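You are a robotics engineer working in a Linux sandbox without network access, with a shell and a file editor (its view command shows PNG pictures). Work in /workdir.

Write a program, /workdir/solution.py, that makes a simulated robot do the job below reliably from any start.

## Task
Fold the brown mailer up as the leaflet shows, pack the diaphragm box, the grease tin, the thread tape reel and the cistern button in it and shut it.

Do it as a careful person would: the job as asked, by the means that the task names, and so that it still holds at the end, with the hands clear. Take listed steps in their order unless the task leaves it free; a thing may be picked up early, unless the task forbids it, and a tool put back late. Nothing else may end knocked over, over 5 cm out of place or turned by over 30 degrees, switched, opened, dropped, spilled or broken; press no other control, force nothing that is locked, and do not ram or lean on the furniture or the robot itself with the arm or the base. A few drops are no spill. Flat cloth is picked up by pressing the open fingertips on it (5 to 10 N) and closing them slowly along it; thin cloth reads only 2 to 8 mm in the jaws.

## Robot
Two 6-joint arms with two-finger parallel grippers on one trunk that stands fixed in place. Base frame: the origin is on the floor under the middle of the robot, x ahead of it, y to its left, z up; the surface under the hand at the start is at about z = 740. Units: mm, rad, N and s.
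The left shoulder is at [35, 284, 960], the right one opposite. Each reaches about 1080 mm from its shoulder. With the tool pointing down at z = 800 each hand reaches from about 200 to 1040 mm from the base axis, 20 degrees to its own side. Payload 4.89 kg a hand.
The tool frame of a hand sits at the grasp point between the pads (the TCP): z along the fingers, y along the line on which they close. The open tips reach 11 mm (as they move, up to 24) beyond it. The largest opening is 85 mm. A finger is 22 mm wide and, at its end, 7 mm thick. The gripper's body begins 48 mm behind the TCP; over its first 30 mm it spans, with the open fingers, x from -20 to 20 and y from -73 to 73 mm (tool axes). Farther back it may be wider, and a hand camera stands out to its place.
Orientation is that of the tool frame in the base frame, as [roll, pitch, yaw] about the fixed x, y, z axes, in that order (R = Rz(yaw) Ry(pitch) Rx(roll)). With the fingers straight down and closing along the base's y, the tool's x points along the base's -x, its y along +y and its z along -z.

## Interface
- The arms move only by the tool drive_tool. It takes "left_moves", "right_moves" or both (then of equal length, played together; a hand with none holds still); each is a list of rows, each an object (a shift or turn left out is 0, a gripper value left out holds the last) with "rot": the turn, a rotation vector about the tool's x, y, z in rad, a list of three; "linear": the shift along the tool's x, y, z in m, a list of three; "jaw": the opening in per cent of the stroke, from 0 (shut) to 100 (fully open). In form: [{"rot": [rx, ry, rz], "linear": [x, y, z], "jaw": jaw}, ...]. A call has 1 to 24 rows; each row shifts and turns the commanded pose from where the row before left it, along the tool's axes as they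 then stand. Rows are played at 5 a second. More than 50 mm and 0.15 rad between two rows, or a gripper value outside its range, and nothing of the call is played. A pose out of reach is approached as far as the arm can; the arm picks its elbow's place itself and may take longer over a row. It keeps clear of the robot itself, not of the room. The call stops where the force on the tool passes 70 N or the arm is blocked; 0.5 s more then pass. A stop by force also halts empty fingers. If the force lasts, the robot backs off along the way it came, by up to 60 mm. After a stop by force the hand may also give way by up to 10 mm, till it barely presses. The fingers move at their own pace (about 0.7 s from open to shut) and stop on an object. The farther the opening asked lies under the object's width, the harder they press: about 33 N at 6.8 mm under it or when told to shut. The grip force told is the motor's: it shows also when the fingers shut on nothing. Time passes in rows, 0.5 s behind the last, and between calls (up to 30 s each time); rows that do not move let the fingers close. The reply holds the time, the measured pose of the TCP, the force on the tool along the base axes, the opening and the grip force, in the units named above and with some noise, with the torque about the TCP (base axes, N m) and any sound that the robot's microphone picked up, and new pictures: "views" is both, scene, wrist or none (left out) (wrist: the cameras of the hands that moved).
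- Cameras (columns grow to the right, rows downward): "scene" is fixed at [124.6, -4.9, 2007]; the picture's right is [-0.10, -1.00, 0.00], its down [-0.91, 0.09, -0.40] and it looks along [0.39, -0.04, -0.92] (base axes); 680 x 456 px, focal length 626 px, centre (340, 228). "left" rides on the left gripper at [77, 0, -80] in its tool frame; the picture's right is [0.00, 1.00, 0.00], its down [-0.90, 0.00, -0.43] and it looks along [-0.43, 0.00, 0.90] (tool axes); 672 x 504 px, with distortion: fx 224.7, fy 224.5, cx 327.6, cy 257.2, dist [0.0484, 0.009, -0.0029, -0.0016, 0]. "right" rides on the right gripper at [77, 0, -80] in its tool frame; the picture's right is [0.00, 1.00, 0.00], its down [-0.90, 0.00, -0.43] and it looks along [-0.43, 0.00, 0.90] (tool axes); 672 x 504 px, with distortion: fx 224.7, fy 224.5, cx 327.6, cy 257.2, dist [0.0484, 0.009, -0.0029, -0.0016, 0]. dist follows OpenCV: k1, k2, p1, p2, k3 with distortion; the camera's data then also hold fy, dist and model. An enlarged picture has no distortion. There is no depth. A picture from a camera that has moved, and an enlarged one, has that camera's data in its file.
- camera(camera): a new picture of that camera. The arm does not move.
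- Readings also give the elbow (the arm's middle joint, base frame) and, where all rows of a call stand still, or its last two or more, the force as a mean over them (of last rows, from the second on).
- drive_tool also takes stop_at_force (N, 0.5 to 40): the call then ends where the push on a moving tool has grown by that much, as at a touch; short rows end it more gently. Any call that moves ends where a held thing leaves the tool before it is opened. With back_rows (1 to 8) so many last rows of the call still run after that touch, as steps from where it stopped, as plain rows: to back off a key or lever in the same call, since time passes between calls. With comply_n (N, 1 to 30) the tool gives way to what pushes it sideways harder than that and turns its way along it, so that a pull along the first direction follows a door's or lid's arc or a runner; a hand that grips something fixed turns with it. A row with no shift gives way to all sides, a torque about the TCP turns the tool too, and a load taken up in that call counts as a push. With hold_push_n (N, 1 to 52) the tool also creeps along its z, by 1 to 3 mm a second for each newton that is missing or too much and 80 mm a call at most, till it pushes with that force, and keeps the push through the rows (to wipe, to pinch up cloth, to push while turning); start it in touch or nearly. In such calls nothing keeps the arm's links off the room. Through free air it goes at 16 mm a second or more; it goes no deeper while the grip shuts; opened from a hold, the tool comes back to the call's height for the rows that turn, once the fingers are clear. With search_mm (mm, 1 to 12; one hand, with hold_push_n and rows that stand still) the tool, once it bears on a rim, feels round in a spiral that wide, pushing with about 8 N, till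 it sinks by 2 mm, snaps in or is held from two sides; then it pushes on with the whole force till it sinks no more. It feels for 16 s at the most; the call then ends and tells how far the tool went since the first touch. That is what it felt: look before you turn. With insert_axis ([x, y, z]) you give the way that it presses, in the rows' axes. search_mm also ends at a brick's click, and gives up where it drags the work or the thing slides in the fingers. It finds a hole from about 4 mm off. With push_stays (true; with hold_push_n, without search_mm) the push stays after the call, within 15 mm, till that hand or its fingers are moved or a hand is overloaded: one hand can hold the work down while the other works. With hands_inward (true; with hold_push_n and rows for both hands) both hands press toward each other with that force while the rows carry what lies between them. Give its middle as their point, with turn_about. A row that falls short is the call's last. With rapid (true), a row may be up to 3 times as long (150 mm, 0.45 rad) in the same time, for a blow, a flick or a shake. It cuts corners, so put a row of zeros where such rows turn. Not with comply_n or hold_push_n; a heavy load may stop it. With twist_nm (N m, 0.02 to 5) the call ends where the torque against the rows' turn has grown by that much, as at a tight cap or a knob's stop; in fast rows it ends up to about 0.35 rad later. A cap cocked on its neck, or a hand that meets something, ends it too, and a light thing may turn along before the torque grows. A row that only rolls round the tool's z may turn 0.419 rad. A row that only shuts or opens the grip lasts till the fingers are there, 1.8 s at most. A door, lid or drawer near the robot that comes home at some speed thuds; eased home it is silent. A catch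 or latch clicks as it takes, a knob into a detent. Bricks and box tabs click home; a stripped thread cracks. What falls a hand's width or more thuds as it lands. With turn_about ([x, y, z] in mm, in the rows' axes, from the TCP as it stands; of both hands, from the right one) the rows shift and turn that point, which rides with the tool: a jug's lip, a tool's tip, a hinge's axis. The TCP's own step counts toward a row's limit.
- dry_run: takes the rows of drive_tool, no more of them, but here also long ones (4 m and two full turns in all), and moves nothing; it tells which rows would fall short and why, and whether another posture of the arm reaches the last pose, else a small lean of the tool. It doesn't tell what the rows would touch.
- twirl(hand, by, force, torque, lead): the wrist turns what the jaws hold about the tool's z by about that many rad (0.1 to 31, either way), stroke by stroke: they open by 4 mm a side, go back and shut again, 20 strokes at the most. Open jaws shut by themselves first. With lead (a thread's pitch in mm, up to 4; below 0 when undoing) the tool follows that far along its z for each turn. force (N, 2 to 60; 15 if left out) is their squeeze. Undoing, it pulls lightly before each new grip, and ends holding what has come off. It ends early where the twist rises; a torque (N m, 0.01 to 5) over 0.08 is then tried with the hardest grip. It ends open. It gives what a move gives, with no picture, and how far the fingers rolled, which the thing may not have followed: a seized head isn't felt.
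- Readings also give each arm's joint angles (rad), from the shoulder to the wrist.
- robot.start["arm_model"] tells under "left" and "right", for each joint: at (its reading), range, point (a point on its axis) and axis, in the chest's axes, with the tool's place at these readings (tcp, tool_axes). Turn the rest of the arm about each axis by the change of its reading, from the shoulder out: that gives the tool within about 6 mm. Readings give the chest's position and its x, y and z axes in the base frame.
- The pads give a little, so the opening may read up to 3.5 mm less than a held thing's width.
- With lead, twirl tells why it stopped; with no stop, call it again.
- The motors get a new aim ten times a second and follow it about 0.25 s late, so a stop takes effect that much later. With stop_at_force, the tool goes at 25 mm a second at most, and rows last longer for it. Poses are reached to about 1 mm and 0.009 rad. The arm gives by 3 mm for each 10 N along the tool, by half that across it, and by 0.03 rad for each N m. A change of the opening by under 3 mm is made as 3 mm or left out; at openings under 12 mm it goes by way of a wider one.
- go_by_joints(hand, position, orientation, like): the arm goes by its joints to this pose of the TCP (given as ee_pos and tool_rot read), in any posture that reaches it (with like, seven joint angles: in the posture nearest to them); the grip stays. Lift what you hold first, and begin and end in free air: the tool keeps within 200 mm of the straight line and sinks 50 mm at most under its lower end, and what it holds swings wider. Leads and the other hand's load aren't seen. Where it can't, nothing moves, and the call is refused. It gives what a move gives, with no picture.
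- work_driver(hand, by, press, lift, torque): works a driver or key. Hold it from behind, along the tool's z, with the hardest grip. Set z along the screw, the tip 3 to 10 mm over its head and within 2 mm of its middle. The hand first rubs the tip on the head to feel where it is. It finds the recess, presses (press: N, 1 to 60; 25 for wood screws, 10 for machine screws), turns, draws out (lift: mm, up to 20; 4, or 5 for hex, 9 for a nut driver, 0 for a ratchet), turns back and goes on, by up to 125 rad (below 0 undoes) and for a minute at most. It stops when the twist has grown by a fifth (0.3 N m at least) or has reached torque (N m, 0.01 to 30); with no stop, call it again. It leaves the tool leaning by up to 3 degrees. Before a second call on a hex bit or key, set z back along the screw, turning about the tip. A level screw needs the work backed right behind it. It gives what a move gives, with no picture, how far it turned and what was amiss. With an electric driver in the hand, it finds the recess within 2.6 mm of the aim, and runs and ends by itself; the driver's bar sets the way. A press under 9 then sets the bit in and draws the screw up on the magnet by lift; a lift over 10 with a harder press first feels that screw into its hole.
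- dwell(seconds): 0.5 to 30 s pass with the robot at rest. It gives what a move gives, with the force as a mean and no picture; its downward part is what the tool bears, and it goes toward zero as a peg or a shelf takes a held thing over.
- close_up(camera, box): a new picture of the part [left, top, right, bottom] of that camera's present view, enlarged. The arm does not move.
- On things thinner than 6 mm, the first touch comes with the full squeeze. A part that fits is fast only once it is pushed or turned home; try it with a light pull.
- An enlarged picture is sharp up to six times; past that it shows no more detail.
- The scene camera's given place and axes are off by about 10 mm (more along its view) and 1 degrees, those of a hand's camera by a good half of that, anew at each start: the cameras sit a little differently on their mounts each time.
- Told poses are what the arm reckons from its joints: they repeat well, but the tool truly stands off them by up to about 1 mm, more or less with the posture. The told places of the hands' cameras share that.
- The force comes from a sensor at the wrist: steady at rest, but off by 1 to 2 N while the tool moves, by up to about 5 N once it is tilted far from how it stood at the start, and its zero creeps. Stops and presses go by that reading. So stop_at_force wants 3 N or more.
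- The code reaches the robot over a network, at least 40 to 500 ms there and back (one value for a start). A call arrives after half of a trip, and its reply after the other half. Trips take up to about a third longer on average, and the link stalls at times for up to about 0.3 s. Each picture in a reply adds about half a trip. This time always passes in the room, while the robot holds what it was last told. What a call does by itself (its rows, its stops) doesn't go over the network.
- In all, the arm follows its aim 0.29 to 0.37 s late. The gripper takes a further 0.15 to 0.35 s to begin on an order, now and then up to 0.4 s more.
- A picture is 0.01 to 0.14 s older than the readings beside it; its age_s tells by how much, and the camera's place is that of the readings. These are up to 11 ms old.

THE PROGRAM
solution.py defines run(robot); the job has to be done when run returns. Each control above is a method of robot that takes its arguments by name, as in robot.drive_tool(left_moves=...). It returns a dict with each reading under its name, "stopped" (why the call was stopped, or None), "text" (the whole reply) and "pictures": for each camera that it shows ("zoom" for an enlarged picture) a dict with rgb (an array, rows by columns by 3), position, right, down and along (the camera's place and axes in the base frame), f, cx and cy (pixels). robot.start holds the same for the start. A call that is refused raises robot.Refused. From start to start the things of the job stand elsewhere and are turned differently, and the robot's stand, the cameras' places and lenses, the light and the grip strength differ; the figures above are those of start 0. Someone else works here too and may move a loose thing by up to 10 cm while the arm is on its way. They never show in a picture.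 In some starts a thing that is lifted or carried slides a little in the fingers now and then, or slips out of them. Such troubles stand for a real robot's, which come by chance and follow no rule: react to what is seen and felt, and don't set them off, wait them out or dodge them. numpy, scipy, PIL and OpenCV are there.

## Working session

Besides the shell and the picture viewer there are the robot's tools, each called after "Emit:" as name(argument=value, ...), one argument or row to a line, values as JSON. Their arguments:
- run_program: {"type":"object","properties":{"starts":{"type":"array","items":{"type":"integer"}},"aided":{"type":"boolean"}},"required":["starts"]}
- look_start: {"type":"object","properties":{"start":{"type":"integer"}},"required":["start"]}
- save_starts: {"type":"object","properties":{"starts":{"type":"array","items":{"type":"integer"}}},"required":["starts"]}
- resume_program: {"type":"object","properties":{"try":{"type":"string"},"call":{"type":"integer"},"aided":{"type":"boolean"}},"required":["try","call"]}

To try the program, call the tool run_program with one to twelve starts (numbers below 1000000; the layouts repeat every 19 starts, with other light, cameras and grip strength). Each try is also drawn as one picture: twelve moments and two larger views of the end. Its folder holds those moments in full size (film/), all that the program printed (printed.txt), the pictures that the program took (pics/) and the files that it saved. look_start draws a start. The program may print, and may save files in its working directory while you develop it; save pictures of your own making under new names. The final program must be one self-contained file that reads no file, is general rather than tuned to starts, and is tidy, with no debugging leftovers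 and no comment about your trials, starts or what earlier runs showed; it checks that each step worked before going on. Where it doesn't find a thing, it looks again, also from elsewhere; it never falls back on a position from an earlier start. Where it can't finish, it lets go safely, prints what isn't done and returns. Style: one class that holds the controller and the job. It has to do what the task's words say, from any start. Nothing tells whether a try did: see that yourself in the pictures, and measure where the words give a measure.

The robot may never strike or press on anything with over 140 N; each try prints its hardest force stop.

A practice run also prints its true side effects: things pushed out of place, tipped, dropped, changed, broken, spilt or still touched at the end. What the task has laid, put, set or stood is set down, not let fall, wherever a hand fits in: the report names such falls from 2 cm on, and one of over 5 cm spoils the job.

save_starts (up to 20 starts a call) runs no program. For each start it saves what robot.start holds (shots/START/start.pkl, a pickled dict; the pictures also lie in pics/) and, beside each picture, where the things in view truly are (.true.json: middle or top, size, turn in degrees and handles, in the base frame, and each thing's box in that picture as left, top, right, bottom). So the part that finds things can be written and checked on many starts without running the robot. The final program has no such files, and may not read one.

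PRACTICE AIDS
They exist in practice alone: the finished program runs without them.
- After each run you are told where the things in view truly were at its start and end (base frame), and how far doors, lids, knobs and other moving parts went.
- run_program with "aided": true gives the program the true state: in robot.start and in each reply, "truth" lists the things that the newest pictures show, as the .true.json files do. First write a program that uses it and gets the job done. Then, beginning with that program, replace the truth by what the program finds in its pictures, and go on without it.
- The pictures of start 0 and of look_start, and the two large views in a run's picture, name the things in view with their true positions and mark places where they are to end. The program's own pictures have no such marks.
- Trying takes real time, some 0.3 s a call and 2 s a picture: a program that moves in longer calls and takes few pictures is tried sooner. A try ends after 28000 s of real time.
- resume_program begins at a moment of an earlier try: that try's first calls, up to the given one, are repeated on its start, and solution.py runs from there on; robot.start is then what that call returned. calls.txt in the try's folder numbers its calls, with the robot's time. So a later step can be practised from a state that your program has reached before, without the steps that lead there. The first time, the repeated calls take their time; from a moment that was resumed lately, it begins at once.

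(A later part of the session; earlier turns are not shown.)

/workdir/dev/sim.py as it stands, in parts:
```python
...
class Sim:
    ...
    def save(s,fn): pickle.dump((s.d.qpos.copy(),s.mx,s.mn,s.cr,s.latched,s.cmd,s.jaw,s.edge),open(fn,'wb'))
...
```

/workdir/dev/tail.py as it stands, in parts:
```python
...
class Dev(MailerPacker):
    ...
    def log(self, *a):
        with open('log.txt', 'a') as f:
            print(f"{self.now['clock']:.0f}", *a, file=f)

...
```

```bash
cd /workdir; cat runs/052_start97/log.txt | cut -c1-200; tail -22 runs/052_start103/log.txt | cut -c1-150; python3 /tmp/scan.py 052; grep -h seated runs/052*/log.txt | grep -o "[LR]IW=[0-9]*.*[LR]WT=[0-9]*" | cut -c1-40 | tr '\n' ';'; grep -c "roll_side" runs/052*/log.txt | cut -d: -f2 | tr '\n' ' ';  grep -c "tuck_lid" runs/052*/log.txt | cut -d: -f2 | tr '\n' ' '
```

```text
20 survey edge 419.0 L5 q=0.90 (-21,147.9,32.0) err 1.5,-0.1,-0.0
20 park grease tin
28     spot grea L6 0.93 [-287  127    0] err [ 1. -1.  0.] 
44     down grea [0.1 0.1 0.8]
47     spot grea L7 0.93 [-338  129    0] err [ 1. -1.  0.] 
56 OBSERVE FAILED the mailer was not recognised
56 WITHDRAW
660     down thre [ 0.  -0.2  1.8]
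668     spot thre L42 0.90 [-18  93   3] err [-1.  0.  0.] 
668 stow cistern button
672     spot cist L43 0.92 [382 244   0] err [-0.  1.  0.] 
690     down cist [-0.1 -1.1  1.8]
698     spot cist L45 0.78 [-18  91  20] err [0. 1. 0.] 
704   observe L46 q=0.99 (-52,88.9,-0.0) err -0.6,-0.6,-0.0 front=91 back=91 LFE=90 LBE=89/90 LWn=-11/-11 LW=90/89 LT=90/91 LL=90 RFE=90 RBE=90/90 RWn
704 crease_lid 0
759   observe L47 q=0.99 (-53,90.2,0.1) err -0.3,-0.3,0.1 front=91 back=90 flap=56/57 LFE=90 LBE=89/90 LWn=101/103 LW=90/89 LT=90/91 LL=90 RFE=90 RBE=
759 tuck_lid_in 0
766     press l 23 20N z=38.7 clicks 2
803   observe L48 q=0.98 (-46,81.9,-1.8) err -1.1,-0.6,0.2 front=92 back=92 lid=51 flap=49 LFE=90 LBE=89/90 LWn=101/103 LW=90/89 LT=90/91 LL=90/88 RFE
803 tuck_lid_in 1
810     press l 23 22N z=38.7 clicks 2
849   observe L49 q=1.00 (-34,64.3,-5.7) err -0.4,-0.2,0.3 front=91 back=92 lid=52/52 flap=53 LFE=90 LBE=89/90 LWn=101/103 LW=90/89 LT=90/91 LL=90 RFE
849 tuck_lid_in 2
858     press l 23 20N z=38.7 clicks 2
897   observe L50 q=0.99 (-22,42.0,-6.8) err -1.0,-0.5,0.2 front=90 back=92 lid=52/52 flap=57 LFE=90 LBE=89/90 LWn=101/103 LW=90/89 LT=90/91 LL=90 RFE
897 tuck_lid_in 3
905     press l 23 22N z=38.7 clicks 2
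938   observe L51 q=0.96 (-22,41.5,-7.9) err -0.9,-0.0,0.1 front=90 back=91 lid=82 flap=91 LFE=90 LBE=89/90 LWn=101/103 LW=90/89 LT=90/91 LL=90/88 RFE
938 WITHDRAW
runs/052_start100
runs/052_start103
  532 diap moved -72,27 in park diaphragm box
  564     spot diap L31 0.00 NOT SEEN err None 
  803 mailer jump 7,-8,-2 after tuck_lid_in 0
  849 mailer jump 12,-18,-4 after tuck_lid_in 1
  897 mailer jump 12,-22,-1 after tuck_lid_in 2
runs/052_start104
  588 ERROR in stow stopped in row 10 (left hand): the held thing left the tool; the commanded pose is now the m
  611     spot grea L32 0.00 NOT SEEN err None 
  620 grea moved 54,-175 in stow grease tin
  678     down thre [ 0.4 -0.7  5.8]
  724 thre moved -10,12 in draw_to_slot thread tape reel
runs/052_start106
  506     down diap [-0.8 -0.1  5.4]
  549 diap moved 10,17 in draw_to_slot diaphragm box
  582 diap moved 3,7 in draw_to_slot diaphragm box
runs/052_start107
  645 diap moved -24,-8 in draw_to_slot diaphragm box
  681 diap moved -11,-4 in draw_to_slot diaphragm box
runs/052_start109
  562     down grea [ 0.2 -1.8  5.8]
runs/052_start112
runs/052_start113
  644 cist moved -11,15 in draw_to_slot cistern button
runs/052_start95
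runs/052_start96
runs/052_start97
runs/052_start99
  63 grea moved 24,86 in park grease tin
RIW=99 RLWn=-13 ROW=90 RWT=80;LIW=100 LOW=90 LWT=79 RBE=90 RFE=90 RIW=;RIW=99 RLWn=-13 ROW=90 RWT=80;LIW=100 LOW=90 LWT=80 RBE=90 RFE=90 RIW=;RIW=100 RLWn=-12 ROW=90 RWT=79;LIW=99 LOW=90 LWT=80 RBE=90 RFE=90 RIW=8;RIW=100 RLWn=-12 ROW=90 RWT=79;LIW=99 LOW=90 LWT=80 RBE=90 RFE=90 RIW=8;RIW=99 RLWn=-13 ROW=90 RWT=80;LIW=101 LOW=90 LWT=78 RBE=90 RFE=90 RIW=;RIW=99 RLWn=-12 ROW=90 RWT=80;LIW=99 LOW=90 LWT=80 RBE=90 RFE=90 RIW=8;RIW=99 RLWn=-13 ROW=90 RWT=80;LIW=98 LOW=90 LWT=80 RBE=90 RFE=90 RIW=8;RIW=101 ROW=90 RWT=78;LIW=100 LOW=90 LWT=79 RBE=90 RIW=88 ROW=;RIW=100 RLWn=-13 ROW=90 RWT=79;LIW=99 LOW=90 LWT=80 RBE=90 RFE=90 RIW=8;RIW=100 ROW=90 RWT=79;LIW=99 LOW=90 LWT=80 RBE=90 RFE=90 RIW=8;RIW=101 RLWn=-12 ROW=90 RWT=78;LIW=99 LOW=90 LWT=80 RBE=90 RFE=90 RIW=8;2 2 2 2 2 2 2 2 2 2 0 2 1 4 1 1 1 1 1 1 1 1 0 1 
```

```bash
cd /workdir; ls runs/052_start97/pics; python3 -c "
from PIL import Image
import glob
f=sorted(glob.glob('runs/052_start97/pics/*.png'))[-4:]
print(f)
im=Image.new('RGB',(1344,1008))
for i,p in enumerate(f): im.paste(Image.open(p),(672*(i%2),504*(i//2)))
im.save('/tmp/v.png')"; cat dev/data.py
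```

```text
000_left.json
000_left.png
000_right.json
000_right.png
000_scene.json
000_scene.png
002_left.json
002_left.png
002_right.json
002_right.png
005_left.json
005_left.png
005_right.json
005_right.png
008_left.json
008_left.png
008_right.json
008_right.png
010_left.json
010_left.png
010_right.json
010_right.png
013_left.json
013_left.png
013_right.json
013_right.png
016_left.json
016_left.png
031_left.json
031_left.png
033_left.json
033_left.png
033_right.json
033_right.png
036_left.json
036_left.png
036_right.json
036_right.png
['runs/052_start97/pics/033_left.png', 'runs/052_start97/pics/033_right.png', 'runs/052_start97/pics/036_left.png', 'runs/052_start97/pics/036_right.png']
import sys,glob,json,cv2,numpy as np,pickle
sys.path.insert(0,'/workdir/dev')
def pic(fn):
    d=json.load(open(fn+'.json')); d={k:(np.array(v) if isinstance(v,list) else v) for k,v in d.items()}; d['rgb']=cv2.imread(fn+'.png')[...,::-1].copy(); return d
def truth(s):
    T={}
    for c in('left','right','scene'): T.update({t['name']:t for t in json.load(open(f'/workdir/shots/{s%19}/pics/000_{c}.true.json'))['things']})
    return T
def views(j,run,nums=None):
    V=[]
    for f in sorted(glob.glob(f'/workdir/runs/{run}/pics/*.png')):
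        n,h=f.split('/')[-1][:-4].split('_')
        if h in('left','right') and (nums is None or int(n) in nums): V.append(j.prepare(h,pic(f[:-4]),85 if int(n)==0 else 0)); V[-1]['n']=int(n)
    return V
def bare(C):
    j=C.__new__(C); j.mounts={h:np.zeros(6) for h in('left','right')}; return j
def overlay(j,V,M,fn='/tmp/a.png',cols=2,zoom=1.4):
    ims=[]
    for v,m in zip(V,M):
        a=cv2.resize(np.uint8(v['rgb'][...,::-1]*(.8+.4*v['free'][...,None])*1.1).copy(),None,fx=zoom,fy=zoom,interpolation=cv2.INTER_CUBIC)
        for p,n,o,f in zip(m['pixel'],m['normal'],m['offset'],m['found']):
            q=(p-o*n+.5)*zoom-.5; cv2.circle(a,tuple(np.int32(q*16)),20,(0,0,255) if not f else (0,255,0) if abs(o)<1.2 else (255,0,255),-1,16,4)
        ims.append(a)
    while len(ims)%cols: ims.append(ims[0]*0)
    cv2.imwrite(fn,np.vstack([np.hstack(ims[i:i+cols]) for i in range(0,len(ims),cols)]))
```

View /tmp/v.png

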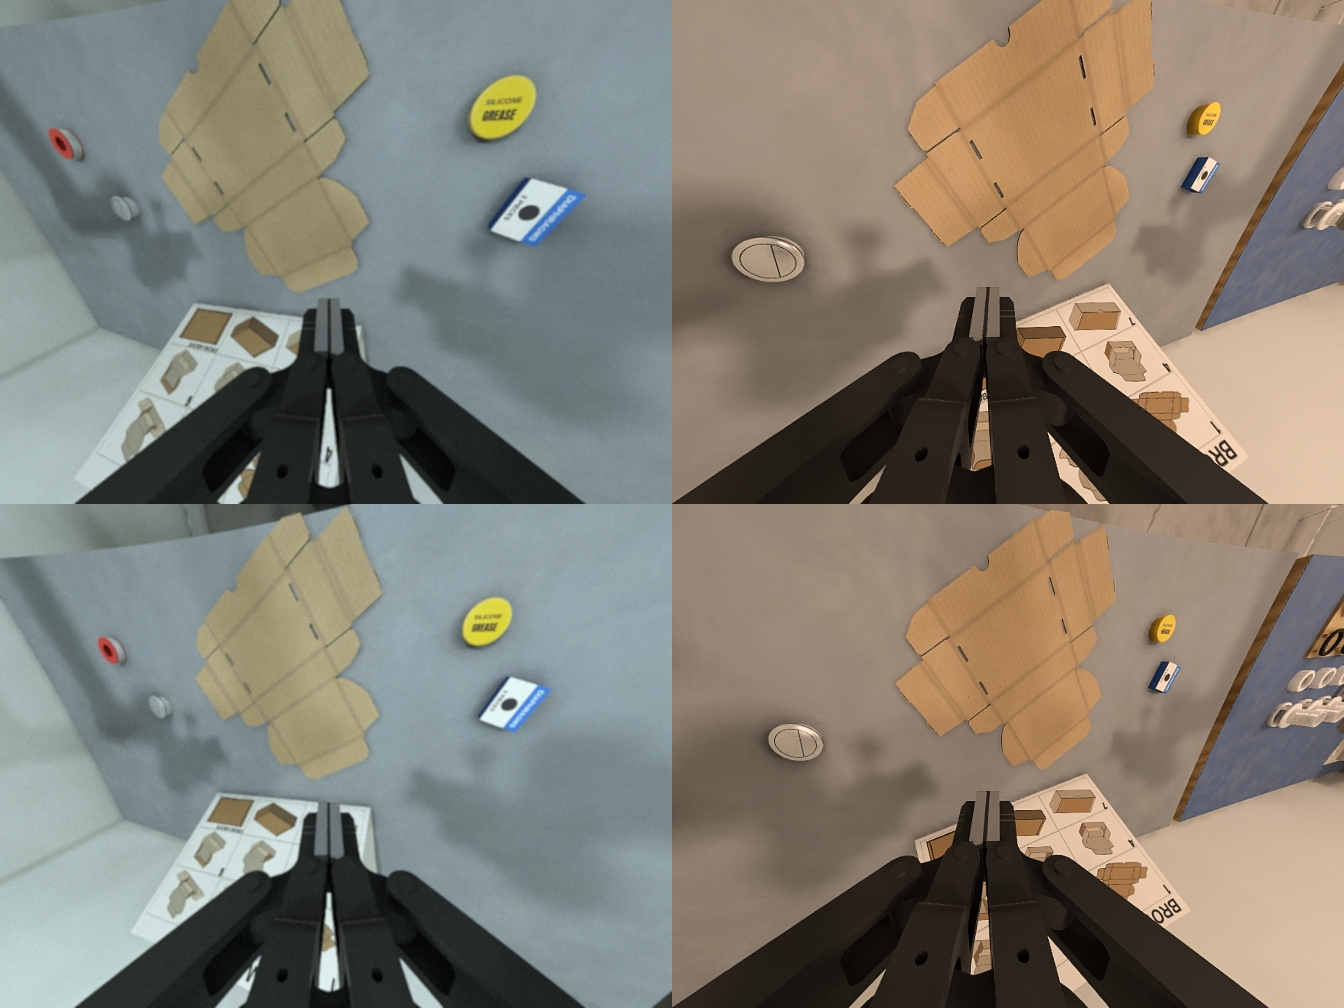

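```bash
cd /workdir/dev; cat > /tmp/cast.py <<'EOF'
import glob,cv2,numpy as np,os
rows=[]
for d in sorted(glob.glob('/workdir/runs/04[478]_*')+glob.glob('/workdir/runs/052_*')):
    out=[]
    for h in('left','right'):
        fs=sorted(glob.glob(f'{d}/pics/*_{h}.png')); ms=[]
        for f in fs[:3]+fs[-1:]:
            rgb=cv2.GaussianBlur(cv2.imread(f)[...,::-1].astype(np.float32),(0,0),1)[:300]
            t=np.log((rgb+1)/(rgb[...,1:2]+1))[rgb[...,1]>40]
            H,e1,e2=np.histogram2d(t[:,0],t[:,2],bins=100,range=[[-.8,.8],[-.8,.8]]); H=cv2.GaussianBlur(H,(0,0),1.5)
            i,j=np.unravel_index(H.argmax(),H.shape); ms.append((e1[i]+.008,e2[j]+.008))
        out.append(' '.join(f'{a:5.2f},{b:5.2f}' for a,b in ms))
    print(os.path.basename(d)[:12].ljust(12),' | '.join(out))
EOF
python3 /tmp/cast.py
```

```text
044_start19  -0.01,-0.04  0.02,-0.12 -0.01,-0.04 -0.01,-0.04 | -0.01,-0.06  0.02,-0.12 -0.01,-0.06 -0.01,-0.06
044_start20  -0.04, 0.01 -0.04,-0.01 -0.09, 0.06 -0.09, 0.06 |  0.01,-0.04  0.01,-0.06 -0.02, 0.01 -0.02, 0.01
044_start22   0.02,-0.04  0.06,-0.10  0.02,-0.04  0.02,-0.04 |  0.04,-0.07  0.07,-0.14  0.04,-0.07  0.04,-0.06
044_start25  -0.09, 0.09 -0.06, 0.02 -0.09, 0.09 -0.09, 0.09 | -0.02, 0.01 -0.02, 0.01 -0.06, 0.07 -0.06, 0.07
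044_start26  -0.07, 0.01 -0.02,-0.04 -0.07, 0.01 -0.07, 0.01 |  0.01,-0.06  0.01,-0.06 -0.02,-0.01 -0.02,-0.01
044_start27  -0.01,-0.04 -0.01,-0.04 -0.06, 0.02 -0.06, 0.02 | -0.06,-0.02 -0.06,-0.02 -0.09, 0.04 -0.09, 0.04
044_start29   0.04,-0.07  0.04,-0.09  0.01,-0.02  0.01,-0.02 |  0.02,-0.07  0.02,-0.07 -0.01,-0.01 -0.01,-0.01
044_start32  -0.01, 0.01 -0.01, 0.01 -0.04, 0.06 -0.06, 0.06 | -0.04, 0.06 -0.01,-0.01 -0.04, 0.06 -0.04, 0.06
047_start58  -0.01,-0.04 -0.01,-0.04 -0.04, 0.02 -0.04, 0.02 |  0.01,-0.07  0.01,-0.07 -0.02,-0.01 -0.02,-0.01
047_start61  -0.04,-0.01  0.01,-0.07 -0.04,-0.01 -0.04,-0.01 | -0.02,-0.04  0.02,-0.10 -0.02,-0.04 -0.02,-0.04
047_start62  -0.06, 0.06 -0.02, 0.01 -0.06, 0.06 -0.06, 0.06 | -0.06, 0.07 -0.01, 0.02 -0.06, 0.07 -0.04, 0.07
047_start66  -0.06, 0.04 -0.02,-0.02 -0.06, 0.04 -0.07, 0.06 | -0.01,-0.01  0.04,-0.07 -0.01,-0.01 -0.01, 0.01
047_start68  -0.07, 0.06 -0.02,-0.01 -0.07, 0.06 -0.07, 0.06 | -0.06, 0.04 -0.01,-0.02 -0.06, 0.04 -0.04, 0.04
047_start69  -0.06, 0.02 -0.01,-0.04 -0.06, 0.01 -0.04, 0.01 | -0.04, 0.01 -0.01,-0.06 -0.04, 0.01 -0.04, 0.01
047_start70  -0.02,-0.04  0.02,-0.10 -0.02,-0.04 -0.02,-0.04 | -0.02,-0.09  0.01,-0.14 -0.02,-0.09 -0.02,-0.09
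047_start71  -0.04, 0.01 -0.01,-0.06 -0.04, 0.01 -0.04, 0.01 | -0.04, 0.01 -0.01,-0.04 -0.04, 0.02 -0.04, 0.02
047_start72  -0.04,-0.07  0.01,-0.12 -0.04,-0.07 -0.04,-0.07 | -0.06, 0.02 -0.01,-0.04 -0.06, 0.02 -0.04, 0.02
047_start73  -0.04, 0.04  0.01,-0.02 -0.04, 0.04 -0.04, 0.04 | -0.02, 0.02  0.02,-0.04 -0.02, 0.02 -0.01, 0.04
047_start74   0.01, 0.01  0.06,-0.06  0.01, 0.01  0.01, 0.01 | -0.01, 0.01  0.04,-0.04 -0.01, 0.01 -0.01, 0.02
047_start75  -0.01,-0.07 -0.01,-0.07 -0.04,-0.02 -0.04,-0.02 | -0.06,-0.01 -0.02,-0.07 -0.06,-0.02 -0.06,-0.01
048_start76  -0.04, 0.01  0.01,-0.06 -0.04, 0.01 -0.04,-0.01 | -0.04,-0.04  0.01,-0.09 -0.04,-0.04 -0.02,-0.04
048_start77   0.01,-0.04  0.01,-0.04 -0.02, 0.01 -0.02, 0.01 | -0.02, 0.01 -0.02,-0.01 -0.06, 0.06 -0.06, 0.06
048_start85  -0.04, 0.01  0.01,-0.06 -0.04, 0.01 -0.04, 0.01 | -0.07, 0.01 -0.02,-0.04 -0.07, 0.01 -0.07, 0.02
048_start87  -0.06, 0.02 -0.01,-0.04 -0.06, 0.02 -0.04, 0.01 |  0.04,-0.06  0.07,-0.12  0.04,-0.06  0.04,-0.06
048_start88  -0.04, 0.07  0.01, 0.01 -0.04, 0.07 -0.04, 0.07 | -0.01, 0.01  0.02,-0.06 -0.01, 0.01 -0.01, 0.01
048_start90  -0.02,-0.01  0.02,-0.09 -0.02,-0.01 -0.02,-0.02 |  0.01,-0.04  0.04,-0.10  0.01,-0.06  0.01,-0.04
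048_start93  -0.04,-0.02  0.01,-0.09 -0.04,-0.02 -0.01,-0.07 | -0.02,-0.04  0.01,-0.09 -0.02,-0.04  0.01,-0.09
048_start94  -0.02,-0.01  0.01,-0.07 -0.02,-0.01 -0.02,-0.01 |  0.02,-0.07  0.02,-0.07 -0.01,-0.02 -0.01,-0.02
052_start100 -0.04, 0.02  0.01,-0.04 -0.04, 0.02 -0.04, 0.01 | -0.04,-0.01  0.01,-0.06 -0.04,-0.01 -0.02,-0.01
052_start103  0.02,-0.04  0.02,-0.04 -0.01, 0.01 -0.01, 0.01 | -0.04,-0.02 -0.04,-0.02 -0.07, 0.02 -0.07, 0.02
052_start104 -0.01,-0.06  0.02,-0.12 -0.01,-0.06 -0.01,-0.06 | -0.04,-0.02 -0.01,-0.09 -0.04,-0.02 -0.04,-0.02
052_start106 -0.04, 0.01  0.01,-0.06 -0.04, 0.01 -0.04,-0.01 | -0.06, 0.02 -0.01,-0.04 -0.06, 0.01 -0.06, 0.02
052_start107 -0.06, 0.01 -0.01,-0.04 -0.06, 0.01 -0.04, 0.01 | -0.09, 0.02 -0.04,-0.04 -0.09, 0.02 -0.07, 0.02
052_start109 -0.04,-0.04  0.01,-0.09 -0.02,-0.04 -0.02,-0.04 | -0.07, 0.02 -0.02,-0.04 -0.07, 0.01 -0.06, 0.02
052_start112 -0.04, 0.06 -0.01, 0.01 -0.04, 0.06 -0.04, 0.06 | -0.06, 0.06 -0.01, 0.01 -0.06, 0.06 -0.04, 0.06
052_start113  0.02,-0.07  0.02,-0.07 -0.01,-0.02 -0.02,-0.01 |  0.02,-0.07  0.02,-0.09 -0.02,-0.02 -0.01,-0.01
052_start95  -0.07, 0.01 -0.01,-0.07 -0.07, 0.01 -0.07, 0.01 | -0.04, 0.02  0.01,-0.04 -0.04, 0.02 -0.04, 0.02
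052_start96  -0.14, 0.06 -0.14, 0.04 -0.17, 0.10 -0.18, 0.10 | -0.06, 0.04 -0.06, 0.04 -0.09, 0.09 -0.09, 0.09
052_start97  -0.10, 0.02 -0.07,-0.02 -0.12, 0.02 -0.12, 0.04 |  0.12,-0.14  0.17,-0.18  0.12,-0.14  0.12,-0.12
052_start99   0.01,-0.04  0.06,-0.12  0.01,-0.04  0.01,-0.04 | -0.04,-0.02  0.01,-0.09 -0.04,-0.02 -0.04,-0.01
```

```bash
cd /workdir; wc -l dev/main.py; ls runs | tail -20
```

```text
1254 dev/main.py
048_start87
048_start88
048_start90
048_start93
048_start94
049_start93
050_start93
051_start88
052_start100
052_start103
052_start104
052_start106
052_start107
052_start109
052_start112
052_start113
052_start95
052_start96
052_start97
052_start99
```

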